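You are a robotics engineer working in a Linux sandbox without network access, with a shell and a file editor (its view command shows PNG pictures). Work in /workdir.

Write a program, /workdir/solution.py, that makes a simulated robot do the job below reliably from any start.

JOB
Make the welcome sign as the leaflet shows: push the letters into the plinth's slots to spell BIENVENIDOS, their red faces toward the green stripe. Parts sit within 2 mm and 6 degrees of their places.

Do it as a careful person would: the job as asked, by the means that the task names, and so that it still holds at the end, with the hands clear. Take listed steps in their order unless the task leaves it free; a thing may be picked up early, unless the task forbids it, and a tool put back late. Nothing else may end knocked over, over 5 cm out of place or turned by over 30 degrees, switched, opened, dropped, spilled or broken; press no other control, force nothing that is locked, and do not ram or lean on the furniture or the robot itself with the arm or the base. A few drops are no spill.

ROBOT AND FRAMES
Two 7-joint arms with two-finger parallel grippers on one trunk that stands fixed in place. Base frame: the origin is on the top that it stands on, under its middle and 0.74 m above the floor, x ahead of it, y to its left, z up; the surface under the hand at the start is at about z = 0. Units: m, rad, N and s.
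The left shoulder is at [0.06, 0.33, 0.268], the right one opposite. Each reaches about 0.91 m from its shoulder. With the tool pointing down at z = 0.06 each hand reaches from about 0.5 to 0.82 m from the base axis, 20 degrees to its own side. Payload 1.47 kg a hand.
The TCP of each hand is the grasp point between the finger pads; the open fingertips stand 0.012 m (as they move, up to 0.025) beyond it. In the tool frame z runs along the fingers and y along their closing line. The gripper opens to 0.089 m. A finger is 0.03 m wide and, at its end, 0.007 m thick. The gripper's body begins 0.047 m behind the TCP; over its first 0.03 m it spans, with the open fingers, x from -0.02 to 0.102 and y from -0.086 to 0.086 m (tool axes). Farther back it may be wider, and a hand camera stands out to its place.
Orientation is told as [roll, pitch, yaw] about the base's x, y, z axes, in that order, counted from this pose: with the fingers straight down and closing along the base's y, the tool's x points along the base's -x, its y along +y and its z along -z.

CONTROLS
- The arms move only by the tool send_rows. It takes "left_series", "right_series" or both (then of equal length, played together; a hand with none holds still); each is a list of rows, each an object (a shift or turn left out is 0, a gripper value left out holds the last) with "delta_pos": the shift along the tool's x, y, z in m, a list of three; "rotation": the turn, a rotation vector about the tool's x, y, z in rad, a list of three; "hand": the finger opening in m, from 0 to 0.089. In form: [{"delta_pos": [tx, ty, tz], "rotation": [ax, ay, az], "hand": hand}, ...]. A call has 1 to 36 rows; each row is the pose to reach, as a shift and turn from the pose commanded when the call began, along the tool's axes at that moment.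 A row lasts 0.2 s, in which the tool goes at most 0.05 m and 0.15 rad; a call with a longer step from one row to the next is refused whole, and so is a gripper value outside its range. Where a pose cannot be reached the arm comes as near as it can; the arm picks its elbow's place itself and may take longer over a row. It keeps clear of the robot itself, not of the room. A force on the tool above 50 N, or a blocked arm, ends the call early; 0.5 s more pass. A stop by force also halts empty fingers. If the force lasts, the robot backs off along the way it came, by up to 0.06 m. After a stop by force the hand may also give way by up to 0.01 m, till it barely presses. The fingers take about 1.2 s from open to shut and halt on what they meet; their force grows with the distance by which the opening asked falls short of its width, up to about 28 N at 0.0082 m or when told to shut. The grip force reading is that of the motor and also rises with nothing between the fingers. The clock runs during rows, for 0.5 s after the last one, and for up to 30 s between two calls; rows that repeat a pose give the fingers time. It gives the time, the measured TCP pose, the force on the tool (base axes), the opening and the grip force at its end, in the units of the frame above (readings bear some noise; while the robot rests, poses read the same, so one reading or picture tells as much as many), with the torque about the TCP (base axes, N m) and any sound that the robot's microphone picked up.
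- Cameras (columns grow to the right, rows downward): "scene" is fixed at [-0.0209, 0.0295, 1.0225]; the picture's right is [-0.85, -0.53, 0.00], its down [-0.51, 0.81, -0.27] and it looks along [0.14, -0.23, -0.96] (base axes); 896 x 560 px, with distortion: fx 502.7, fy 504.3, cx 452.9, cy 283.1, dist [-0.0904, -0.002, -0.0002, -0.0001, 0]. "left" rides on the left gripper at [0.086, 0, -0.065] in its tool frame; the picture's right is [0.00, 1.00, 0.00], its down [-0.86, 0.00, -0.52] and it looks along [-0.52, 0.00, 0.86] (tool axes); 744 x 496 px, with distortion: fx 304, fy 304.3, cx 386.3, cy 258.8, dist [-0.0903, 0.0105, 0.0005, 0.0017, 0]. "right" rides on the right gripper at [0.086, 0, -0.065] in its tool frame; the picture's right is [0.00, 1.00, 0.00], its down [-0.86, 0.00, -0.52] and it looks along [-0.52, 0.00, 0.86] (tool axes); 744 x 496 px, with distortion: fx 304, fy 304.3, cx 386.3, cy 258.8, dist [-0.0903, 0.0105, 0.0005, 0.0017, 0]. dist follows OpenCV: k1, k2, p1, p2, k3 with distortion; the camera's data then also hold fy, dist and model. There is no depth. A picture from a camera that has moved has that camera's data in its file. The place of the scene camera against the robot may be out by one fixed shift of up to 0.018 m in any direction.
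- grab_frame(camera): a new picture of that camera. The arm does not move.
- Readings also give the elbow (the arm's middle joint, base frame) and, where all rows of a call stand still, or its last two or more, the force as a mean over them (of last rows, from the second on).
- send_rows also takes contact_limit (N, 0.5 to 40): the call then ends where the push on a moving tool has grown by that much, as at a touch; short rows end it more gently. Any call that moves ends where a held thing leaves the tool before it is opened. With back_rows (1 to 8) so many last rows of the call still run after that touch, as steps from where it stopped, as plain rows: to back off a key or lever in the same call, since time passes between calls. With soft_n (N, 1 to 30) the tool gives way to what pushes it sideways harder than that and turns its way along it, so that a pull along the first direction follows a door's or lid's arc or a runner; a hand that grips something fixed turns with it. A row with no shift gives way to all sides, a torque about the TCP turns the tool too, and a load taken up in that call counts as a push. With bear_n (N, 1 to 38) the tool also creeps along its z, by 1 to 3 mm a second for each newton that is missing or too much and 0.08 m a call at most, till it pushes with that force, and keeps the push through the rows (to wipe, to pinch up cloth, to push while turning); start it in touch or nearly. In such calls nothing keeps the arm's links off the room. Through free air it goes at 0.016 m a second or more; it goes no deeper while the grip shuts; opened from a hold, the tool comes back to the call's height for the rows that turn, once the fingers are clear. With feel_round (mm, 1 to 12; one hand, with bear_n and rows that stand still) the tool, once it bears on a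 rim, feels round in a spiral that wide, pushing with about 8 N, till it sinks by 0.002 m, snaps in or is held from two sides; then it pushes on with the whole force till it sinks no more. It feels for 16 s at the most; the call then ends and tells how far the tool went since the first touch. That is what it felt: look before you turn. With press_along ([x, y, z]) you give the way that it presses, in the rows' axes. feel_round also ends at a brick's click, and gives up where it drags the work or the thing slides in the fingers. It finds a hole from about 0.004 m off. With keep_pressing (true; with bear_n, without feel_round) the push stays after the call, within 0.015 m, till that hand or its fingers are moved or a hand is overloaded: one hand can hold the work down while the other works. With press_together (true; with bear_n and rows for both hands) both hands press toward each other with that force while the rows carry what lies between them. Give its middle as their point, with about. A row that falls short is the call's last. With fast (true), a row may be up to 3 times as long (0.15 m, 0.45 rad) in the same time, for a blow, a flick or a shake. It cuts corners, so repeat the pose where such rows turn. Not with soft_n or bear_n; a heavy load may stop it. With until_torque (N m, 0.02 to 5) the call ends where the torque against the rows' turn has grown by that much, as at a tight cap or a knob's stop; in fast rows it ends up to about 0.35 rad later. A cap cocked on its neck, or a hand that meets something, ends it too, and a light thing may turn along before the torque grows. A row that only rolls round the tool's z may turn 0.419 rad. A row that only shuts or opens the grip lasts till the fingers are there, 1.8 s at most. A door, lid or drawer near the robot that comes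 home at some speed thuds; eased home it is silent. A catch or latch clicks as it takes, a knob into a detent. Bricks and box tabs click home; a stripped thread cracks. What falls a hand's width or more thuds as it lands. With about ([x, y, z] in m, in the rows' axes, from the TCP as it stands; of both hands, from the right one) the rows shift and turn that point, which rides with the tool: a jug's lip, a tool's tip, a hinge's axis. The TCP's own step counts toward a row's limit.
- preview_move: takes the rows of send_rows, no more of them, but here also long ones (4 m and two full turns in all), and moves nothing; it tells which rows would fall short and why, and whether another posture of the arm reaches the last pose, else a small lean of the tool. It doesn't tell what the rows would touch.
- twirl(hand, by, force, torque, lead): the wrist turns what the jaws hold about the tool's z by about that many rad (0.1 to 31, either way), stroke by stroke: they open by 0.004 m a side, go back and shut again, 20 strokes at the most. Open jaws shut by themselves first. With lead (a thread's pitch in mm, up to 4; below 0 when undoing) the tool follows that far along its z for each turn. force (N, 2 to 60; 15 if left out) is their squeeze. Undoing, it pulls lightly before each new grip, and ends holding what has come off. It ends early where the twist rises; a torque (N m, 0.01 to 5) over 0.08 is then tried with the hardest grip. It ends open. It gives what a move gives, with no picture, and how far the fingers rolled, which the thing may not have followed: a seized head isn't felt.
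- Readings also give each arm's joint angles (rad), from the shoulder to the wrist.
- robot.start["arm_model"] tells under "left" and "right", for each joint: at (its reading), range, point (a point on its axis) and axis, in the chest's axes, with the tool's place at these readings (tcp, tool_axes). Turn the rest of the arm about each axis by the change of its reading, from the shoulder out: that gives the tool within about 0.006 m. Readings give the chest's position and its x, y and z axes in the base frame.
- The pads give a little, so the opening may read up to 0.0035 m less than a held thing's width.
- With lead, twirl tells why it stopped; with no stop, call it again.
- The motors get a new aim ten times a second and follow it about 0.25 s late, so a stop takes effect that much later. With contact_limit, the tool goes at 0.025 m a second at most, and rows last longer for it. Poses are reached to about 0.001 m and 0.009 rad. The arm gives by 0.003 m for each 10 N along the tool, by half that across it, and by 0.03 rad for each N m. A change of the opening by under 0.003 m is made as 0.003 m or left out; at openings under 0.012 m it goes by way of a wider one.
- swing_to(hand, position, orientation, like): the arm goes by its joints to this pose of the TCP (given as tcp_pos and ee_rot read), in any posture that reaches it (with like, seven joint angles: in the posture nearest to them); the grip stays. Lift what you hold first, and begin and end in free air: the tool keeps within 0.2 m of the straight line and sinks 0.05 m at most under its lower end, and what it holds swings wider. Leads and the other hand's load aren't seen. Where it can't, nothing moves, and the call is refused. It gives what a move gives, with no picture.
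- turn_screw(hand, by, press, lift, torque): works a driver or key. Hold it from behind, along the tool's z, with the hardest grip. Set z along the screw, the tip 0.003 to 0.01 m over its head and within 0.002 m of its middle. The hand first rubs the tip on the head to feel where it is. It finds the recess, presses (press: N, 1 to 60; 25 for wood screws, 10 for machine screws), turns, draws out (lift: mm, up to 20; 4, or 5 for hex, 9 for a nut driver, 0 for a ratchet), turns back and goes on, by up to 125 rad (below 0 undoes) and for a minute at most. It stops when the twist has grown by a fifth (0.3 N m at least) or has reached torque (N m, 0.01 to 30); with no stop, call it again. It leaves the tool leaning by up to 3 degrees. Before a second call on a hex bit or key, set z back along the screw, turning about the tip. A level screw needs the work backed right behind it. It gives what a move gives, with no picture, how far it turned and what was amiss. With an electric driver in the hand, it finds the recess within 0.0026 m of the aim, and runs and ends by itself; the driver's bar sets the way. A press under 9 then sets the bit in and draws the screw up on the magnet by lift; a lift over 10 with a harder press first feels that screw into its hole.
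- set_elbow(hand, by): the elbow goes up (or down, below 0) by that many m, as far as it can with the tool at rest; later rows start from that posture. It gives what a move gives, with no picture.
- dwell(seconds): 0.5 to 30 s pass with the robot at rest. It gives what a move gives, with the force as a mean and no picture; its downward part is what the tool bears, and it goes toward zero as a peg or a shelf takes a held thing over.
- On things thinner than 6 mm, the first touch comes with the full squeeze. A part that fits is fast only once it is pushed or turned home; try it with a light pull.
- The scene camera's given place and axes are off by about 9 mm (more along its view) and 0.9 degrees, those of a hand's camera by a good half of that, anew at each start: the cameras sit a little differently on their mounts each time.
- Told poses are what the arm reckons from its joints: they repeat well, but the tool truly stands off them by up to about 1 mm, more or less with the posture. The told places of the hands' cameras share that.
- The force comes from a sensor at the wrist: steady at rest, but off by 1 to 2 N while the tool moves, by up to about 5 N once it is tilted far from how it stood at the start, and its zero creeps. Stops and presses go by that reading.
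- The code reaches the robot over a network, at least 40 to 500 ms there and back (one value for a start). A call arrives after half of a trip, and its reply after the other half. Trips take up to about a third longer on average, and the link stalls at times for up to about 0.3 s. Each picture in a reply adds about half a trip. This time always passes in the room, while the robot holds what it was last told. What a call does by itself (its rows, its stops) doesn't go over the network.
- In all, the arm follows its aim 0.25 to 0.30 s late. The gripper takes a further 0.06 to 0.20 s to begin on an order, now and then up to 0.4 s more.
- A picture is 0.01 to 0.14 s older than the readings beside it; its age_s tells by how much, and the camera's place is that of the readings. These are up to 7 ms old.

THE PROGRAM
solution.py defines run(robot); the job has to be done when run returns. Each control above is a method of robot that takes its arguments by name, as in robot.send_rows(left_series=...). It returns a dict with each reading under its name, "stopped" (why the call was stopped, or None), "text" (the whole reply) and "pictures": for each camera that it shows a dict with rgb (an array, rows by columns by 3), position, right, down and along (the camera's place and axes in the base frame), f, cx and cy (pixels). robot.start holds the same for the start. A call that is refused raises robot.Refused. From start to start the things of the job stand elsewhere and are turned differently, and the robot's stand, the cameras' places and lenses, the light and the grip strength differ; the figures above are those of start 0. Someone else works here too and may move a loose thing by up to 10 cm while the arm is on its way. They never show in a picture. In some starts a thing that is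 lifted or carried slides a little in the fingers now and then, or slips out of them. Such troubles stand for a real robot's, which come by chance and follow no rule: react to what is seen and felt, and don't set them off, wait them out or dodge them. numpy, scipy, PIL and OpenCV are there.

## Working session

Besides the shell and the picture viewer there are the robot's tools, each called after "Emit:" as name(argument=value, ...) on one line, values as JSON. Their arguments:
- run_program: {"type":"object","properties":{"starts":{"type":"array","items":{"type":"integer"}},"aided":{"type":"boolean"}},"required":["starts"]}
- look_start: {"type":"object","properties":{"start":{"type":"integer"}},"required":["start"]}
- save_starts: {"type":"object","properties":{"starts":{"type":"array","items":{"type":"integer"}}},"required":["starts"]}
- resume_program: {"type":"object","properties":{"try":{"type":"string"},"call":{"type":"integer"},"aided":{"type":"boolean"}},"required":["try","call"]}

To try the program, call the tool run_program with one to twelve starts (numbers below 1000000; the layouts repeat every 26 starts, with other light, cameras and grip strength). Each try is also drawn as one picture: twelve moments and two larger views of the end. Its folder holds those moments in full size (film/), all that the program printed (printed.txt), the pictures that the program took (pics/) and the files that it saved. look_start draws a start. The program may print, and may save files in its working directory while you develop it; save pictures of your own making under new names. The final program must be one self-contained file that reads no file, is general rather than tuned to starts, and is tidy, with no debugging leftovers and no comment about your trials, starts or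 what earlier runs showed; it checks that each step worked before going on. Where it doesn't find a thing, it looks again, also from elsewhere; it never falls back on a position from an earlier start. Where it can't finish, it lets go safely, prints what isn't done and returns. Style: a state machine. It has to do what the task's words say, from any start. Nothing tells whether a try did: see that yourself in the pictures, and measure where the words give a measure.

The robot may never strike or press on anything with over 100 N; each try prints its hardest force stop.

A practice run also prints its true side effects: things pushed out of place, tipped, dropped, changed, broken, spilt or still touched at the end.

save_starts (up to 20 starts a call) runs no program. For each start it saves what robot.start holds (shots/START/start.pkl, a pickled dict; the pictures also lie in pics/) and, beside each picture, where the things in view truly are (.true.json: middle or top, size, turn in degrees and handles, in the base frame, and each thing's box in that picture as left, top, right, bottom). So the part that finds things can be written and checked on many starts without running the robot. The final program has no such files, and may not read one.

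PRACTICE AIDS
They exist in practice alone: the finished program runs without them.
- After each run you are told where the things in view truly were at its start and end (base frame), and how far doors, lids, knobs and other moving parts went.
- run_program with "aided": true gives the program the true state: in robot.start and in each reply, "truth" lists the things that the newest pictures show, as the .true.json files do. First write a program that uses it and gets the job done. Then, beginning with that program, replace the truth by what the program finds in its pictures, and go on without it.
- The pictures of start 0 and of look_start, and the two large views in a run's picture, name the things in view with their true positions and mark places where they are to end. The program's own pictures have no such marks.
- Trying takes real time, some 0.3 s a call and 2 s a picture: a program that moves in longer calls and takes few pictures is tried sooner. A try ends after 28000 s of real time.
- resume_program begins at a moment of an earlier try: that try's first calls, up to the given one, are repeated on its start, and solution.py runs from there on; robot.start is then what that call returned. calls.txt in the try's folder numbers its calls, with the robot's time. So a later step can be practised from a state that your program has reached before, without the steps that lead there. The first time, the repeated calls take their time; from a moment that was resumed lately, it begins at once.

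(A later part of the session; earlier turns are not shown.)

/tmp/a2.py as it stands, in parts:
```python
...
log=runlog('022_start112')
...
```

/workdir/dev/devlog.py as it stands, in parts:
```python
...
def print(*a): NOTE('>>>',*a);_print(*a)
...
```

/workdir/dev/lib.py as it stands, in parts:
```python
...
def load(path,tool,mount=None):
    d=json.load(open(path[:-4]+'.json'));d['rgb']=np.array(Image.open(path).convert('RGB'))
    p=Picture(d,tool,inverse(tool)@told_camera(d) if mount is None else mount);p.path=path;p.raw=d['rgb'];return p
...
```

```bash
cd /workdir; cat dev/src/f4_loose.py
```

```text
# ---------------------------------------------------------------------------------------------
# Finding a loose letter among the known things
# ---------------------------------------------------------------------------------------------

RED_PAINT, BARE_WOOD, DARK_EDGE = range(3)
ANY_COLOUR = [RED_PAINT, BARE_WOOD, DARK_EDGE]
PRINT_WIDTH = 0.372             # of the red print in the middle of the leaflet
SLIDE_COST = 2e7                # in votes, times the square of how far a held letter would have slid

# A box: the pose of its middle, its half lengths, and which of the letters' colours it may show.
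Box = namedtuple("Box", "frame half colours")


def box(frame, corner, opposite, colours=ANY_COLOUR):
    return Box(frame @ pose(np.add(corner, opposite) / 2), abs(np.subtract(corner, opposite)) / 2, colours)


def slab(top, length, width, depth, colours):
    return box(top, (-length / 2, -width / 2, -depth), (length / 2, width / 2, 0), colours)


def box_distance(points, boxes):
    """How far each point is from the nearest box; below zero inside of one."""
    least = np.full(points.shape[:-1], np.inf)
    for frame, half, _ in boxes:
        beyond = abs(apply(inverse(frame), points)) - half
        outside = np.linalg.norm(np.maximum(beyond, 0), axis=-1)
        least = np.minimum(least, outside + np.minimum(beyond.max(axis=-1), 0))
    return least


def letter_box(glyph, place):
    return box(place, (-glyph.half_width, -THICKNESS / 2, 0), (glyph.half_width, THICKNESS / 2, LETTER_HEIGHT))


def fixture_boxes(plinth, racks):
    slots = [seat(plinth, x) for x in SLOT_X] + [seat(rack, *spot) for rack in racks for spot in RACK_SLOTS]
    return ([box(np.eye(4), (-3, -3, -0.01), (-0.01, 3, 0)),
             slab(plinth, PLINTH_LENGTH, PLINTH_WIDTH, 0.0005, [BARE_WOOD]),
             slab(raised(plinth, -0.0005), PLINTH_LENGTH, PLINTH_WIDTH, PLINTH_HEIGHT, [DARK_EDGE])]
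            + [slab(rack, RACK_LENGTH, RACK_WIDTH, 0.0005, []) for rack in racks]
            + [slab(raised(rack, -0.0005), RACK_LENGTH, RACK_WIDTH, RACK_HEIGHT, [DARK_EDGE]) for rack in racks]
            + [slab(slot, SLOT_LENGTH, SLOT_WIDTH, 0.001, [BARE_WOOD, DARK_EDGE]) for slot in slots])


def easel_box(easel):
    face = easel.foot @ pose(turn=(LEAFLET_SLOPE, 0, 0))
    return box(face, (-easel.half_width, 0, -0.1), (easel.half_width, LEAFLET_LENGTH, 0.001))


def fingertip(gap):
    """How far the fingertips stand beyond the TCP: the fingers swing on links."""
    return np.sqrt(0.055 ** 2 - (gap / 2 - 0.009) ** 2) - 0.03


def gripper_boxes(tool, gap):
    tip, inner = fingertip(gap), gap / 2
    joints = ((0, 0.017, 0, FINGER_THICKNESS), (0.017, 0.037, 0, 0.011), (0.037, 0.054, 0, 0.021),
              (0.054, 0.1, -inner, 0.038))
    fingers = [box(tool, (-FINGER_WIDTH / 2, side * (inner + inside), tip - start),
                   (FINGER_WIDTH / 2, side * (inner + outside), tip - end))
               for start, end, inside, outside in joints for side in (-1, 1)]
    return fingers + [box(tool, (-0.022, -0.05, -0.077), (0.022, 0.05, -0.047)),
                      box(tool, (-0.04, -0.055, -0.15), (0.04, 0.055, -0.077)),
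                      box(tool, (0.06, -0.025, -0.11), (0.105, 0.025, -0.047))]


def cast(picture, boxes):
    """For each pixel, how far off the nearest box is and which colours it may show, with some leeway."""
    pixels = lattice(*(np.arange(0.5, size, 2) for size in picture.size)).transpose(1, 0, 2)
    rays, eye = picture.rays(pixels).T.astype(np.float32), picture.frame[:3, 3]
    depth, colours = np.full(rays.shape[1], 9, np.float32), np.zeros((rays.shape[1], 3), np.uint8)
    for frame, half, shown in boxes:
        start = apply(inverse(frame), eye)[:, None].astype(np.float32)
        slopes = 1 / (frame[:3, :3].T.astype(np.float32) @ rays + 1e-9)
        middle, spread = -start * slopes, abs(slopes) * half[:, None].astype(np.float32)
        enter, leave = (middle - spread).max(axis=0), (middle + spread).min(axis=0)
        hit = (enter > 0) & (enter < leave) & (enter < depth)
        depth[hit], colours[hit] = enter[hit], np.isin(ANY_COLOUR, shown)
    depth = cv2.erode(depth.reshape(pixels.shape[:2]), np.ones((3, 3)))
    colours = cv2.dilate(colours.reshape(*pixels.shape[:2], 3), np.ones((5, 5)))
    return [cv2.resize(image, tuple(picture.size), interpolation=cv2.INTER_NEAREST) for image in (depth, colours)]


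class Evidence:
    """What a picture tells of a letter that is not among the known boxes.

    A letter's colour speaks for it where the boxes do not explain it; any other colour speaks against it.
    """

    def __init__(self, picture, boxes, gap):
        self.picture = picture
        self.supports = [support for support in boxes if support.colours == [DARK_EDGE]]
        self.depth, expected = cast(picture, boxes + gripper_boxes(picture.tool, gap))
        rgb = cv2.GaussianBlur(picture.rgb, (0, 0), 0.6)
        light = np.maximum(rgb[..., 0], 1.3 * rgb[..., 1])
        line = (light < 0.6 * cv2.morphologyEx(light, cv2.MORPH_CLOSE, np.ones((11, 11)))) & ~is_green(rgb)
        seen = np.stack((is_red(rgb), is_tan(rgb), line | is_brown(rgb)), axis=-1)
        self.news = (seen & (expected == 0)).astype(np.float32)
        seen[..., BARE_WOOD] = is_tan(rgb, 0.82)        # wood with a sheen on it looks like the walls
        self.votes = self.news - ~seen
        self.softened = {}

    def soft_votes(self, leeway):
        """The votes for points that may be this many pixels off, with the depth of the known things."""
        if leeway not in self.softened:
            votes = cv2.dilate(self.votes, np.ones((leeway // 2 * 2 + 1,) * 2))
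            self.softened[leeway] = np.dstack((cv2.GaussianBlur(votes, (0, 0), 0.7 + leeway / 2), self.depth))
        return self.softened[leeway]

    def weigh(self, surface, places, leeway):
        """How many pixels each patch of a letter's surface would cover at each place, and their votes."""
        seen_from = (inverse(self.picture.frame) @ places).astype(np.float32)
        axes = seen_from[:, :3, :3].transpose(0, 2, 1)
        points = surface.points @ axes + seen_from[:, None, :3, 3]
        distances = np.linalg.norm(points, axis=-1)
        found = sample(self.soft_votes(leeway), self.picture.pixels(points))
        areas = -dot(surface.areas @ axes, points) / distances ** 3 * self.picture.focal.prod()
        areas *= (areas > 0) & (distances < found[..., 3] + 0.004)
        return areas, found[:, np.arange(len(surface.colours)), surface.colours]


def find_leaflet(evidences, guess):
    """The easel on whose face the pictures agree about the leaflet's red print; None if they do not."""
    face = lattice(np.arange(-0.45, 0.45, 0.004), np.arange(0.02, LEAFLET_LENGTH, 0.004), [0]).reshape(-1, 3)
    face = apply(pose(turn=(LEAFLET_SLOPE, 0, 0)), face)
    inks = [cv2.GaussianBlur(evidence.news[..., RED_PAINT], (0, 0), 1.5) for evidence in evidences]

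    def agreement(foot):
        points = apply(foot, face)
        ink = np.array([sample(image, evidence.picture.project(points)) for image, evidence in zip(inks, evidences)])
        return (ink.sum(axis=0) ** 2 - (ink ** 2).sum(axis=0)) / 2

    foot = guess
    for step, shifts, turns in ((0.008, 14, 10), (0.002, 4, 4)):
        tried = lattice([0], np.arange(-shifts, shifts + 1) * step, np.arange(-turns, turns + 1) * step * 5)
        foot = max((slid(foot, values) for values in tried.reshape(-1, 3)), key=lambda at: agreement(at).sum())
    printed = np.sort(face[agreement(foot) > 0.5, 0])
    NOTE("leaflet", len(printed), printed[[3, -4]] if len(printed) > 8 else None)
    if len(printed) < 80 or printed[-4] - printed[3] > LEAFLET_WIDTH:
        return None
    first, last = printed[[3, -4]]
    doubt = abs(PRINT_WIDTH - (last - first)) + 0.002
    return Easel(slid(foot, ((first + last) / 2, 0, 0)), (LEAFLET_WIDTH + doubt) / 2)


# Patches of a letter's surface: where they are, their areas as outward vectors, their colours.
Surface = namedtuple("Surface", "points areas colours")


def surface_of(glyph, spacing):
    flat = lattice(np.arange(-0.0195, 0.02, spacing), np.arange(spacing / 2 - TAB_LENGTH, LETTER_HEIGHT, spacing))
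    flat = flat.reshape(-1, 2)
    tab = (flat[:, 1] < 0) & (abs(flat[:, 0]) < TAB_WIDTH / 2)
    flat, tab = (column[tab | (glyph.depth_inside(flat) > 0)] for column in (flat, tab))
    parts = [(on_side(flat, side), np.tile((0, side * spacing ** 2, 0), (len(flat), 1)),
              np.where(tab | (side == BACK), BARE_WOOD, RED_PAINT)) for side in (FRONT, BACK)]
    outline = np.vstack((glyph.loops[0][:1], TAB, glyph.loops[0][1:]))
    for loop in [outline] + glyph.loops[1:]:
        loop = np.vstack((loop, loop[:1]))
        run = np.append(0, np.cumsum(np.linalg.norm(np.diff(loop, axis=0), axis=1)))
        ends = np.column_stack([np.interp(np.linspace(0, run[-1], int(run[-1] / spacing)), run, axis)
                                for axis in loop.T])
        for side in (-0.5, 0.5):
            outward = on_side(np.diff(ends, axis=0)[:, ::-1] * (1, -1), 0) * THICKNESS / 2
            parts.append((on_side((ends[1:] + ends[:-1]) / 2, side), outward, np.full(len(outward), DARK_EDGE)))
    points, areas, colours = map(np.concatenate, zip(*parts))
    return Surface(points.astype(np.float32), areas.astype(np.float32), colours)


def jiggled(places, shifts, turns):
    """Letters' poses, shifted and turned about their middles by amounts in the base frame."""
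    moved = places @ pose(LETTER_MIDDLE)
    rotations = Rotation.from_rotvec(turns.reshape(-1, 3)).as_matrix().reshape(*turns.shape, 3)
    moved[..., :3, :3] = rotations @ moved[..., :3, :3]
    moved[..., :3, 3] += shifts
    return moved @ pose(-LETTER_MIDDLE)


# A letter's pose, the votes for it in each picture, and the share of its surface that the pictures deny.
Find = namedtuple("Find", "place votes denied")


def settle(evidences, glyph, places, stages, rng, tool=None):
    """The pose near the given ones that the evidence bears out best, by ever finer random steps.

    A stage is the leeway in pixels, the size of the steps and how many poses are followed up.
    A letter that a tool holds can only turn about the closing line, and hardly slides.
    """
    corners, freedom, stiffness, pinch = glyph.corners, np.eye(3), 0, np.zeros(3)
    if tool is not None:
        freedom, stiffness, pinch = np.outer(tool[:3, 1], tool[:3, 1]), SLIDE_COST, apply(tool, PIVOT * UP)
    pinched = apply(inverse(places[0]), pinch)
    for leeway, step, kept in stages:
        surface = surface_of(glyph, min(0.002 + leeway * 0.0004, 0.005))

        def merit(tried):
            points = corners @ np.swapaxes(tried[..., :3, :3], -1, -2) + tried[..., None, :3, 3]
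            above = np.where(corners[:, 2] < 0, np.inf, box_distance(points, evidences[0].supports))
            sunk = np.maximum(-np.minimum(above, points[..., 2]).min(axis=-1), 0)
            votes = sum(dot(*evidence.weigh(surface, tried.reshape(-1, 4, 4), leeway)) for evidence in evidences)
            slide = tried[..., :3, :3] @ pinched + tried[..., :3, 3] - pinch
            return votes.reshape(sunk.shape) - 2e5 * len(evidences) * sunk - stiffness * dot(slide, slide)

        places = places[np.argsort(-merit(places))[:kept]]
        for _ in range(5):
            steps = rng.normal(0, step, (2, len(places), 40, 3)) * rng.uniform(0, 1.5, (2, len(places), 40, 1))
            steps[:, :, 0] = 0
            tried = jiggled(np.repeat(places[:, None], 40, axis=1), steps[0], steps[1] @ freedom / 0.02)
            places = tried[np.arange(len(tried)), merit(tried).argmax(axis=1)]
    place = places[merit(places).argmax()]
    areas, votes = np.concatenate([evidence.weigh(surface, place[None], 0) for evidence in evidences], axis=2)[:, 0]
    return Find(place, areas @ votes / len(evidences), areas[votes < -0.5].sum() / (areas.sum() + 1e-9))


ROUGH_STAGES = ((8, 0.005, 40), (4, 0.003, 16))
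FINE_STAGES = ((2, 0.0015, 12), (0, 0.0008, 8), (0, 0.0004, 3))
HELD_STAGES = ((8, 0.004, 12), (4, 0.002, 12), (0, 0.002, 8), (0, 0.001, 8), (0, 0.0007, 4), (0, 0.0004, 3))


def likely_spots(evidences, around, within):
    """The points where the pictures show most of the letters' colours unexplained, the likeliest first."""
    span = np.arange(-within, within, 0.006)
    grid = lattice(around[0] + span, around[1] + span, (0.005, 0.024, 0.043, 0.06, 0.075)).reshape(-1, 3)
    total, seen = np.zeros(len(grid)), np.zeros(len(grid))
    for evidence in evidences:
        news = cv2.GaussianBlur(evidence.news @ np.float32((1, 1, 0.5)), (0, 0), 9)
        found = sample(np.dstack((news, evidence.depth)), evidence.picture.project(grid))
        visible = np.linalg.norm(grid - evidence.picture.frame[:3, 3], axis=1) < found[:, 1] + 0.01
        total, seen = total + np.sqrt(found[:, 0]) * visible, seen + visible
    scores, spots = total / (seen + 0.5), []
    while scores.max() > 0.12 and len(spots) < 4:
        spots.append(grid[scores.argmax()])
        scores[np.linalg.norm(grid[:, :2] - spots[-1][:2], axis=1) < 0.035] = 0
    return spots


def levelled(place):
    """A letter that seems to lie nearly flat on the bench, a rack or the plinth lies quite flat."""
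    middle, normal = apply(place, LETTER_MIDDLE), place[:3, 1] * np.sign(place[2, 1])
    for level in np.array((0, RACK_HEIGHT, PLINTH_HEIGHT)) + THICKNESS / 2:
        if normal[2] > np.cos(0.1) and abs(middle[2] - level) < 0.002:
            return pose((*middle[:2], level), np.cross(normal, UP)) @ pose(-middle) @ place
    return place


def locate(evidences, glyph, spot, rng):
    """The letter's pose near a spot: flat, upright, on its side or leaning."""
    rests = Rotation.create_group("O").as_matrix()
    yaws = Rotation.from_rotvec(np.outer(np.radians(np.arange(0, 90, 10)), UP)).as_matrix()
    turns = np.concatenate((np.tile((yaws[:, None] @ rests).reshape(-1, 3, 3), (8, 1, 1)),
                            Rotation.from_quat(rng.normal(size=(1000, 4))).as_matrix()))
    places = np.tile(np.eye(4), (len(turns), 1, 1))
    places[:, :3, :3] = turns
    places[:, :3, 3] = spot - turns @ LETTER_MIDDLE + rng.normal(0, 0.007, (len(turns), 3))
    rough = settle(evidences, glyph, places, ROUGH_STAGES + FINE_STAGES[:1], rng).place
    flips = [pose(middle, np.pi * axis) @ pose(-middle) for axis in np.eye(4, 3)
             for middle in (LETTER_MIDDLE, LETTER_HEIGHT / 2 * UP)]
    return settle(evidences, glyph, np.repeat(rough @ flips, 2, axis=0), ROUGH_STAGES[1:] + FINE_STAGES, rng)
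```

```bash
cd /workdir; cat dev/src/g_arm.py dev/src/c_plan.py
```

```text
# ---------------------------------------------------------------------------------------------
# Moving the arms
# ---------------------------------------------------------------------------------------------

ROW_SHIFT, ROW_TURN, MOST_ROWS = 0.03, 0.12, 36
PARKED = np.array([-2.3, -0.1, 0, 2.0, 0, 1.25, 0.8])       # swung back, out of the other arm's way
CAMERA_ON_TOOL = np.array([0.086, 0, -0.065])
CLEAR_SIGHT = np.radians(15)    # the hand's camera sees past the fingers at this angle to them


class Setback(Exception):
    """A step did not work."""


def view(target, heading, slant=CLEAR_SIGHT, distance=0.25):
    """The tool's pose from which its camera sees the target, looking along heading at slant from straight down."""
    tool = tool_pose((0, 0, 0), (0, CLEAR_SIGHT - slant, heading))
    sight = np.array([np.sin(slant) * np.cos(heading), np.sin(slant) * np.sin(heading), -np.cos(slant)])
    return shifted(tool, target - distance * sight - apply(tool, CAMERA_ON_TOOL))


class Cell:
    """The robot with its newest readings, its two arms and the space they share."""

    def __init__(self, robot):
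        self.robot = robot
        self.readings = dict(robot.start)
        self.space = Space()
        self.arms = {hand: Arm(self, hand) for hand in HANDS}

    def call(self, control, **arguments):
        try:
            reply = getattr(self.robot, control)(**arguments)
        except self.robot.Refused as refusal:
            raise Setback(f"{control} was refused: {refusal}") from None
        self.readings.update(reply)
        return reply


class Arm:
    def __init__(self, cell, hand):
        self.cell = cell
        self.hand = hand
        self.mount = None           # the camera's pose in the tool's frame
        self.aim = self.tool        # the pose last commanded
        self.perch = self.tool      # where the last swing ended, in free air

    def reading(self, name):
        return np.array(self.cell.readings[f"{self.hand}_{name}"], float)

    @property
    def tool(self):
        return tool_pose(self.reading("tcp_pos"), self.reading("ee_rot"))

    @property
    def joints(self):
        return self.reading("joint angles")

    @property
    def gap(self):
        return float(self.reading("finger_gap"))

    @property
    def other(self):
        return self.cell.arms[other_hand(self.hand)]

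    def look(self):
        """A picture, taken when the arm has come to rest."""
        self.cell.call("dwell", seconds=0.5)
        data = self.cell.call("grab_frame", camera=self.hand)["pictures"][self.hand]
        if self.mount is None:
            self.mount = inverse(self.tool) @ told_camera(data)
        return Picture(data, self.tool, self.mount)

    def send(self, rows, **options):
        return self.cell.call("send_rows", **{f"{self.hand}_series": rows}, **options)

    def reach(self, target, step=ROW_SHIFT, **options):
        """Moves the tool straight toward a pose.  Returns whether it got there."""
        move = inverse(self.aim) @ target
        shift, turn = move[:3, 3], turn_of(move)
        count = int(np.clip(np.ceil(max(np.linalg.norm(shift) / step, np.linalg.norm(turn) / ROW_TURN)), 1, MOST_ROWS))
        reply = self.send([{"delta_pos": (shift * k / count).tolist(), "rotation": (turn * k / count).tolist()}
                           for k in range(1, count + 1)], **options)
        distance, angle = apart(self.tool, target)
        arrived = not reply["stopped"] and distance < 0.004 and angle < 0.04
        self.aim = target if arrived else self.tool
        return arrived

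    def go(self, target, step=ROW_SHIFT, **options):
        """Moves the tool straight to a pose."""
        if not self.reach(target, step, **options):
            raise Setback(f"the {self.hand} hand was stopped short")

    def rise(self, height):
        """Lifts the tool to about this height: straight up, or else back to where it came down from."""
        self.reach(raised(self.aim, max(height - self.aim[2, 3], 0)))
        if self.tool[2, 3] < height - 0.02 and not self.reach(self.perch, contact_limit=8):
            raise Setback(f"the {self.hand} hand does not come up")
        self.aim = self.tool

    def bear(self, force, **options):
        self.send([{}] * 6, bear_n=force, **options)
        self.aim = self.tool

    def grip(self, opening):
        self.send([{"hand": opening}])

    def swing(self, joints, splits=2):
        """Swings to a posture; in halves, and at last by rows, where the controller finds no way."""
        target = tool_at(self.hand, joints)
        angles = Rotation.from_matrix(target[:3, :3] @ TOOL_DOWN).as_euler("xyz")
        try:
            reply = self.cell.call("swing_to", hand=self.hand, position=target[:3, 3].tolist(),
                                   orientation=angles.tolist(), like=joints.tolist())
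        except Setback:
            if splits:
                self.swing((self.joints + joints) / 2, splits - 1)
                self.swing(joints, splits - 1)
            else:
                self.go(target)
            return
        if reply["stopped"] or apart(self.tool, target)[0] > 0.005:
            self.aim = self.tool
            raise Setback(f"the {self.hand} arm was stopped on its way")
        self.aim = self.perch = target

    def travel(self, joints):
        """Swings to a posture by a clear way, which is planned afresh where the controller has left it."""
        if abs(joints - self.joints).max() < 0.01:
            return
        for _ in range(4):
            route = self.cell.space.route(self.hand, self.joints, joints, self.other.joints)
            while route:
                via = route.pop(0)
                self.swing(via)
                if not route:
                    return
                if abs(via - self.joints).max() > 0.25:
                    break
        raise Setback(f"the {self.hand} arm has no clear way")

    def park(self):
        if abs(self.joints - PARKED).max() > 0.3:
            self.travel(PARKED)

    def merit(self, candidates, clearances):
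        """How good some postures are: far from everything and near to the present one."""
        return self.cell.space.merit(clearances) - detour(candidates, self.joints) - (clearances <= 0)

    def best_of(self, candidates, clearances):
        """The best of some postures; None if none is clear."""
        return candidates[self.merit(candidates, clearances).argmax()] if (clearances > 0).any() else None

    def posture_for(self, tool, other):
        space, candidates = self.cell.space, postures(self.hand, tool)
        candidates = candidates[abs(candidates[:, 2]) < 1.7]
        return self.best_of(candidates, space.clearance(self.hand, candidates, other) - 0.004 - space.variety)

    def look_from(self, views):
        """A picture from the first of these poses that the arm can take; None if it can take none."""
        for tool in views:
            joints = self.posture_for(tool, self.other.joints)
            if joints is not None:
                self.travel(joints)
                return self.look()
        return None


# ---------------------------------------------------------------------------------------------
# Planning
# ---------------------------------------------------------------------------------------------

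ROBOT_MARGIN = 0.02             # what the arm's controller keeps between parts of the robot
ROOMY = 0.012                   # with less clearance than this, the controller may balk
AMPLE = 0.022                   # more than this is no better
WORK_HEIGHT = 0.1               # letters on the plinth stand no higher
HOVER_HEIGHT = 0.19             # of the TCP: a held letter passes over the standing ones
LEAFLET_WIDTH, LEAFLET_LENGTH, LEAFLET_SLOPE = 0.42, 0.31, np.radians(60)
REACH_AHEAD = 0.55              # the arms stay within the bench's depth ...
REACH_ASIDE = 0.73              # ... and this far to either side


# The leaflet's easel: the pose of the middle of its foot, with x along it and y away from the robot.
Easel = namedtuple("Easel", "foot half_width")


class Space:
    """What the arms have to keep clear of.

    The work lies below WORK_HEIGHT.  Until the leaflet has been found, room is left for it all along
    the far side of the work, and outside of the left shoulder for whatever else stands on the bench.
    """

    def __init__(self):
        self.far_side = 0.26
        self.leaflet = None
        self.rng = np.random.default_rng(0)
        self.variety = 0.0          # above zero, postures are chosen partly by chance and with more caution

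    @property
    def easel(self):
        return self.leaflet or Easel(pose((self.far_side + 0.015, 0, 0), -np.pi / 2 * UP), 2.0)

    def room_clearance(self, points):
        x, y, z = np.moveaxis(points, -1, 0)
        foot, half_width = self.easel
        along, behind, _ = np.moveaxis(apply(inverse(foot), points), -1, 0)
        sin, cos = np.sin(LEAFLET_SLOPE), np.cos(LEAFLET_SLOPE)
        easel = np.maximum.reduce((z * cos - behind * sin, z - LEAFLET_LENGTH * sin, abs(along) - half_width))
        neighbours = np.maximum(0.42 - y, z - 0.2)
        return np.minimum.reduce((z - WORK_HEIGHT, easel, neighbours, REACH_AHEAD - x, REACH_ASIDE - abs(y)))

    def clearance(self, hand, joints, other=None, lowered=0, gap=OPENING):
        """The least clearance of each posture.

        other is the other arm's posture, or None to count its column alone.  lowered tells how many
        of the hand's capsules may be down among the parts.  gap is the finger opening.
        """
        joints = np.reshape(joints, (-1, 7))
        a, b = capsule_ends(link_frames(hand, joints), gap)
        i, j = OWN_PAIRS
        own = segment_distance(a[:, i], b[:, i], a[:, j], b[:, j]) - CAPSULE_RADIUS[i] - CAPSULE_RADIUS[j]
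        c, d = capsule_ends(link_frames(other_hand(hand), np.zeros(7) if other is None else other))
        fixed = np.column_stack((c[0], d[0], CAPSULE_RADIUS))
        if other is None:
            fixed = np.vstack((fixed[:2], fixed[1] + (0, 0, 0.1, 0, 0, 0, 0.014)))
        fixed = np.vstack((fixed, MAST))
        a, b, radius = a[:, MOVING], b[:, MOVING], CAPSULE_RADIUS[MOVING]
        robot = segment_distance(a[:, :, None], b[:, :, None], fixed[:, :3], fixed[:, 3:6]) - fixed[:, 6]
        robot = np.minimum(own.min(axis=1), (robot.min(axis=2) - radius).min(axis=1)) - ROBOT_MARGIN
        room = np.minimum(self.room_clearance(a), self.room_clearance(b)) - radius
        if lowered:
            room = room[:, :-lowered] + 0.01
        joint_ends = 0.12 * np.minimum(joints - JOINT_LOW, JOINT_HIGH - joints).min(axis=1)
        return np.minimum.reduce((robot, room.min(axis=1), joint_ends))

    def merit(self, clearances):
        return np.minimum(clearances, AMPLE) + self.rng.normal(0, self.variety, len(clearances))

    def working_postures(self, hand, way, other, lowered=FINGERS, gap=OPENING):
        """The postures from which the tool can go straight from pose to pose of a way, and their clearances."""
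        firsts = lasts = postures(hand, way[0])
        clearances = self.clearance(hand, firsts, other, lowered, gap) if len(firsts) else np.zeros(0)
        for tool in way[1:]:
            firsts, lasts, clearances = (column[clearances > 0] for column in (firsts, lasts, clearances))
            if not len(firsts):
                break
            reached = follow(hand, lasts, tool)
            missed = np.linalg.norm(link_frames(hand, reached)[:, TOOL, :3, 3] - tool[:3, 3], axis=1)
            for joints in ((lasts + reached) / 2, reached):
                clearances = np.minimum(clearances, self.clearance(hand, joints, other, lowered, gap))
            clearances[(missed > 0.001) | (abs(reached - lasts).max(axis=1) > 0.9)] = 0
            lasts = reached
        return firsts[clearances > 0], clearances[clearances > 0]

    def swing_costs(self, hand, starts, ends, is_clear, samples):
        """The cost of each straight way in joint space from starts to ends; zero where it is blocked.

        A way is cheap if the joints turn little and the tool stays low, upright and over the bench.
        """
        starts, ends = np.broadcast_arrays(np.reshape(starts, (-1, 7)), np.reshape(ends, (-1, 7)))
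        shares = np.linspace(0, 1, samples + 2)
        joints = starts[:, None] + shares[:, None] * (ends - starts)[:, None]
        tools = link_frames(hand, joints)[:, TOOL].reshape(len(starts), -1, 4, 4)
        tips = tools[..., :3, 3]
        first, last = tips[:, :1], tips[:, -1:]
        stray = segment_distance(tips, tips + 1e-6, first, last + 1e-6).max(axis=1)
        sink = np.minimum(first, last)[:, 0, 2] - tips[..., 2].min(axis=1)
        usable = (stray < 0.165) & (sink < 0.03)
        if usable.any():
            usable[usable] = is_clear(joints[usable, 1:-1].reshape(-1, 7)).reshape(-1, samples).all(axis=1)
        x, y, z = np.moveaxis(tips, -1, 0)
        astray = sum(np.maximum(beyond, 0) for beyond in (z - 0.2, 0.13 - x, x - self.far_side, abs(y) - 0.55))
        spans = abs(ends - starts)
        effort = 0.5 + spans.max(axis=1) + 0.1 * spans.sum(axis=1)
        return usable * effort * (1 + (12 * astray + 2 * (1 + tools[..., 2, 2])).mean(axis=1))

    def route(self, hand, start, goal, other):
        """The postures to swing through from start to goal, the goal included; or None."""
        at_ends = self.clearance(hand, (start, goal), other) - 0.004

        def is_clear(joints):
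            """Whether some postures keep their distance; near a tight start or goal, less will do."""
            near_ends = (at_ends + 0.02 * abs(joints[:, None] - (start, goal)).max(axis=-1)).min(axis=1)
            return self.clearance(hand, joints, other) > np.minimum(near_ends, np.clip(at_ends.min(), 0.005, 0.016))

        if 0 < self.swing_costs(hand, start, goal, is_clear, 30)[0] < 3 + abs(goal - start).max():
            return [goal]
        for count in (70, 140, 280):
            nodes = np.vstack((start, goal, self.via_postures(hand, start, goal, other, count)))
            i, j = np.triu_indices(len(nodes), 1)
            tried = (abs(nodes[i] - nodes[j]).max(axis=1) < 2.4) | (i < 2)
            i, j = i[tried], j[tried]
            graph = np.zeros((len(nodes), len(nodes)))
            for part in np.array_split(np.arange(len(i)), len(i) // 500 + 1):
                graph[i[part], j[part]] = self.swing_costs(hand, nodes[i[part]], nodes[j[part]], is_clear, 3)
            while True:
                onward = dijkstra(graph, directed=False, indices=1, return_predecessors=True)[1]
                if onward[0] < 0:
                    break
                way = [0]
                while way[-1] != 1:
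                    way.append(onward[way[-1]])
                way = np.array(way)
                blocked = self.swing_costs(hand, nodes[way[:-1]], nodes[way[1:]], is_clear, 24) == 0
                if not blocked.any():
                    return list(nodes[way[1:]])
                graph[way[:-1][blocked], way[1:][blocked]] = graph[way[1:][blocked], way[:-1][blocked]] = 0
        return None

    def via_postures(self, hand, start, goal, other, count):
        """Clear postures from about the way between two others, most of them low and upright."""
        rng, draws = self.rng, count * 40
        shares = np.clip(rng.uniform(-0.2, 1.2, (draws, 1)) + rng.normal(0, 0.2, (draws, 7)), 0, 1)
        spread = rng.uniform(0.1, 0.2 + count / 250, (draws, 1))
        vias = start + shares * (goal - start) + rng.normal(0, spread, shares.shape)
        low = vias[:count * 10]
        tools = link_frames(hand, low)[:, TOOL]
        righting = np.cross(tools[:, :3, 2], -UP) * rng.uniform(0.7, 1.1, (len(low), 1))
        tools[:, :3, :3] = Rotation.from_rotvec(righting).as_matrix() @ tools[:, :3, :3]
        tools[:, 0, 3] = np.clip(tools[:, 0, 3], 0.15, self.far_side + 0.02)
        tools[:, 2, 3] = rng.uniform(0.195, 0.26, len(low))
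        groups = []
        for group, share in ((follow(hand, low, tools, 3), 0.6), (vias[count * 10:], 0.4)):
            group = np.clip(group, JOINT_LOW + 0.2, JOINT_HIGH - 0.2)
            group = group[link_frames(hand, group)[:, TOOL, 2, 2] < 0][:count * 8]
            groups.append(group[self.clearance(hand, group, other) > 0.02][:int(count * share)])
        return np.vstack(groups)


def hovering(tool):
    return raised(tool, HOVER_HEIGHT - tool[2, 3])


def backed(tool, distance):
    return tool @ pose(-distance * UP)


def detour(first, second):
    """How much clearance it is worth to be spared the way between two postures."""
    spans = abs(first - second)
    wrist_flips = first[..., 5] * second[..., 5] < 0
    return 0.002 * spans.max(axis=-1) + 0.0006 * spans.sum(axis=-1) + 0.006 * wrist_flips


def other_hand(hand):
    return HANDS[1 - HANDS.index(hand)]
```

```bash
cd /workdir; cat dev/lib.py | head -60; cat dev/devlog.py; cat dev/exp13.py; python3 - <<'E'
import pickle,numpy as np
np.set_printoptions(precision=3,suppress=True,linewidth=200)
L=pickle.load(open('runs/035_start155/log.pkl','rb'))
print(type(L),len(L))
e=L[950]
print(type(e), e.keys() if hasattr(e,'keys') else [type(x) for x in e])
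E
```

```text
import glob,json,pickle,sys,time,os
from PIL import Image
exec(''.join(open(f).read() for f in sorted(glob.glob('/workdir/dev/src/*.py'))))
def NOTE(*a): print("   note",*a)
np.set_printoptions(precision=4, suppress=True, linewidth=220)
def load(path,tool,mount=None):
    d=json.load(open(path[:-4]+'.json'));d['rgb']=np.array(Image.open(path).convert('RGB'))
    p=Picture(d,tool,inverse(tool)@told_camera(d) if mount is None else mount);p.path=path;p.raw=d['rgb'];return p
def pics(run,cam): return [load(f) for f in sorted(glob.glob(f'/workdir/runs/{run}/pics/*_{cam}.png'))]
def yaw_of(P): return np.degrees(np.arctan2(P[1,0],P[0,0]))
def draw(p,pts,sc=2,col=(255,0,255),img=None):
    if img is None: img=cv2.resize(p.raw[...,::-1],None,fx=sc,fy=sc,interpolation=cv2.INTER_CUBIC)
    for u,v in p.project(pts): cv2.circle(img,(int(((u+.5)*sc-.5)*16),int(((v+.5)*sc-.5)*16)),12,col,-1,cv2.LINE_AA,4)
    return img
def runlog(run):
    log=pickle.load(open(f'/workdir/runs/{run}/log.pkl','rb'))
    fs=sorted(glob.glob(f'/workdir/runs/{run}/pics/*.png'),key=lambda f:int(os.path.basename(f).split('_')[0]));fs=[f for f in fs if '/000_' not in f]
    g=[e for e in log if e['control']=='grab_frame']
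    assert len(g)==len(fs),(len(g),len(fs))
    for e,f in zip(g,fs): e['file']=f;e['cam']=e['args']['camera']
    return log
def pic_of(e,mount=None): return load(e['file'],e['tools'][e['cam']],(e['mounts'].get(e['cam']) if mount is None else mount))
sys.path.append('/workdir/dev');from mont import mont


import pickle as _pk, time as _tm, traceback as _tb
np.set_printoptions(precision=4, suppress=True, linewidth=220)
_LOG=[];TRUTH={};_OUT=[]
def NOTE(*a): _OUT.append(' '.join(map(str,a)))
_print=print
def print(*a): NOTE('>>>',*a);_print(*a)
_call=Cell.call
def _logged(self, control, **a):
    try: r=_call(self, control, **a)
    except Setback as e:
        NOTE('   !!',e);_LOG.append(dict(control=control,args=a,refused=str(e)));raise
    if 'truth' in r: TRUTH['now']=r['truth']
    e=dict(control=control,args=a,reply={k:v for k,v in r.items() if k!='pictures'},tools={h:self.arms[h].tool for h in HANDS},joints={h:self.arms[h].joints for h in HANDS},gaps={h:self.arms[h].gap for h in HANDS},mounts={h:self.arms[h].mount for h in HANDS},n=len(_LOG)+1,job=_snap())
    _LOG.append(e)
    if control=='grab_frame':
        T=self.arms[a['camera']].tool if a['camera']!='scene' else np.eye(4)
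        near=[t for t in r.get('truth',[]) if 'letter' in t['name'] and np.linalg.norm(np.array(t['centre'])-apply(T,(0,0,0.032)))<0.03]
        NOTE(f"   #{len(_LOG)} pic {a['camera']}", *[(t['name'][11:],'in tool',(apply(inverse(T),t['centre'])*1000).round(1),t['tilt']) for t in near])
    elif control=='dwell': pass
    elif control=='preview_move':
        NOTE(f"   #{len(_LOG)} preview {r['text'][:200]}")
    else:
        h=a.get('hand') or ('left' if 'left_series' in a else 'right')
        extra=[l[:120] for l in r['text'].split('\n') if not l.startswith(('left_','right_','clock','chest','head','pictures','truth','stopped')) and 'joints allow' not in l]
        mm=lambda v:' '.join('%.1f'%(x*1000) for x in v)
        NOTE(f"   #{len(_LOG)} {r['clock']} {control[:5]} {h[0]} [{mm(r[h+'_tcp_pos'])}] [{' '.join('%.1f'%x for x in np.degrees(r[h+'_ee_rot']))}] F{r[h+'_force']} g{r[h+'_finger_gap']*1000:.1f}", f"q{np.round(r[h+'_joint angles'],1).tolist()}".replace(' ','') if control=='swing_to' else '', ' '.join(f'{k[:4]}={v}' for k,v in a.items() if k in('contact_limit','bear_n','feel_round','soft_n')), (r['stopped'] or '').split(': ',1)[-1].split(';')[0][:70], *extra)
    return r
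Cell.call=_logged
_JOB=[]
def _snap():
    if not _JOB: return {}
    j=_JOB[0];return dict(plinth=j.plinth,filled=11-len(j.empty),empty=list(j.empty),hold=j.hold,letter=j.letter and j.letter.glyph.name,racks=list(j.racks),stock=[(l.glyph.name,l.place) for l in j.stock],easel=j.space.far_side,leaflet=j.space.leaflet and tuple(j.space.leaflet),place=j.letter and j.letter.place)
def run(robot):
    try:
        _JOB.append(SignMaker(robot))
        if '_run' in globals(): _run(_JOB[0])
        else: _JOB[0].run()
    except Exception: print(_tb.format_exc())
    _pk.dump(_LOG,open('log.pkl','wb'));open('notes.txt','w').write('\n'.join(_OUT)+'\n')
    _print('filled',11-len(_JOB[0].empty),'calls',len(_LOG),'clock',_JOB[0].cell.readings['clock'])
def down(x,y,z,yaw,pitch=0,roll=0): return tool_pose((x,y,z),np.radians([roll,pitch,yaw]))
def _truth_near(p):
    T=[t for t in TRUTH.get('now',[]) if 'letter' in t['name']]
    if not T: return None
    t=min(T,key=lambda t:np.linalg.norm(np.array(t['centre'])-p));return t['name'][11:],((p-np.array(t['centre']))*1000).round(1).tolist(),t['tilt']
_pg=SignMaker.plan_gathering
def _pg2(job,*a):
    P=job.letter.place;NOTE('   vs truth',_truth_near(apply(P,LETTER_MIDDLE)),'tilt %.0f'%np.degrees(np.arccos(np.clip(P[2,2],-1,1))));return _pg(job,*a)
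SignMaker.plan_gathering=_pg2
MOST_SETBACKS=16
_ins=SignMaker.insert;_done=[]
def _i(job):
    # no injection on the layout with the far plinth; elsewhere topple one letter forward and claim it is home / let PRESS judge it
    slot=job.empty[0]
    if job.plinth[0,3]>0.295 or slot in _done or slot not in (3,8): return _ins(job)
    _done.append(slot);arm=job.arm
    tab=job.slot()@pose((0.016,0,0))@pose(turn=(0,np.radians(13),0))@pose((0,0,TAB_LENGTH))
    tool=tab@inverse(job.hold)
    arm.go(raised(tool,0.012),contact_limit=4);arm.reach(raised(tool,-0.002),0.002,contact_limit=3)
    NOTE('INJECTED topple',job.letter.glyph.name)
    if slot==8: job.slid_home=False;return State.RELEASE
    arm.grip(OPENING);job.let_go();job.note_home();arm.rise(HOVER_HEIGHT);return State.CHOOSE
SignMaker.insert=_i
<class 'list'> 956
<class 'dict'> dict_keys(['control', 'args', 'reply', 'tools', 'joints', 'gaps', 'mounts', 'n', 'job'])
```

```bash
cd /workdir; python3 - <<'E'
import pickle,numpy as np
np.set_printoptions(precision=3,suppress=True,linewidth=200)
L=pickle.load(open('runs/035_start155/log.pkl','rb'))
for i in range(946,956):
    e=L[i]
    print(i+1,e['control'],{k:(np.round(v,3).tolist() if isinstance(v,list) and not isinstance(v[0],dict) else (v if not isinstance(v,list) else len(v))) for k,v in e['args'].items()})
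    if 'reply' in e:
        r=e['reply']; print('    ',r.get('clock'),'stopped',r.get('stopped'), 'L',e['joints']['left'],'R',e['joints']['right'], r['right_tcp_pos'], r['right_force'])
    else: print('   refused',e['refused'])
print(L[951]['reply']['text'])
E
tail -15 runs/035_start155/notes.txt | cut -c1-250
```

```text
947 swing_to {'hand': 'left', 'position': [0.196, 0.324, 0.251], 'orientation': [-0.0, -0.462, 2.053], 'like': [-0.069, -1.058, 0.412, 2.7, -0.026, 1.725, -0.995]}
     2191.3 stopped None L [-0.058 -1.052  0.403  2.7   -0.033  1.726 -0.986] R [-2.15  -0.101 -0.147  2.    -0.014  1.251  0.81 ] [-0.2376, -0.6618, 0.2801] [0.2, -0.1, -0.2]
948 dwell {'seconds': 0.5}
     2192.6 stopped None L [-0.059 -1.052  0.405  2.7   -0.031  1.726 -0.984] R [-2.15  -0.103 -0.147  2.    -0.014  1.25   0.81 ] [-0.2376, -0.6618, 0.2801] [0.3, -0.1, 0.0]
949 grab_frame {'camera': 'left'}
   #950 2196.9 swing l [-109.4 610.4 447.6] [9.4 20.7 -11.9] F[0.5, 1.4, 0.4] g30.0 q[-1.9,-0.7,-0.1,2.1,-0.3,1.4,1.0]  
   #951 2198.6 swing l [-237.6 662.3 278.6] [-0.4 -0.4 -2.5] F[0.4, 0.2, 0.2] g30.5 q[-2.2,-0.1,-0.1,2.0,-0.0,1.2,0.8]  
close 1 [0.1577 0.395  0.0586] (np.float64(1009.9591309423226), np.float64(0.05789397356288988)) [ 0.79 -0.61 -0.06]
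== GATHER
   vs truth None tilt 93
gather right LAY_DOWN (0.020999999999999998, 0.009, array([-0.0013,  0.6083, -0.7937]), np.float64(0.00792662467205171)) [-5.7493 -0.     53.8238] [-0.8998  0.     -0.4364]
   #952 2228.5 swing r [-93.8 -636.7 302.9] [6.8 -8.7 54.1] F[0.4, 0.6, 0.5] g30.0 q[-1.9,-0.3,-0.1,2.1,-0.1,1.5,0.2]  the force on the tool passed its limit at 60 N (the readings are from  stops so far: 1, the hardest at 60 N
>>> GATHER: the right arm was stopped on its way
== GIVE_UP
>>> Not done: the N in slot 7, the I in slot 8, the D in slot 9, the O in slot 10, the S in slot 11
   #953 2230.5 send_ r [-94.4 -637.1 301.5] [8.0 -9.4 55.4] F[1.6, 2.6, 0.1] g36.1    stops so far: 1, the hardest at 60 N
   #954 2231.4 send_ r [-94.4 -637.1 301.5] [8.0 -9.4 55.4] F[1.7, 2.4, 0.2] g36.1    stops so far: 1, the hardest at 60 N
== FINISH
   #955 2232.4 send_ r [-94.4 -637.1 301.5] [8.0 -9.4 55.4] F[1.4, 2.5, 0.2] g36.1    stops so far: 1, the hardest at 60 N
   #956 2234.5 swing r [-237.2 -662.9 279.4] [0.4 -0.5 2.4] F[0.2, -0.1, -0.1] g36.1 q[-2.2,-0.1,-0.1,2.0,-0.0,1.3,0.8]   stops so far: 1, the hardest at 60 NTraceback (most recent call last):
  File "<stdin>", line 8, in <module>
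KeyError: 'right_tcp_pos'
```

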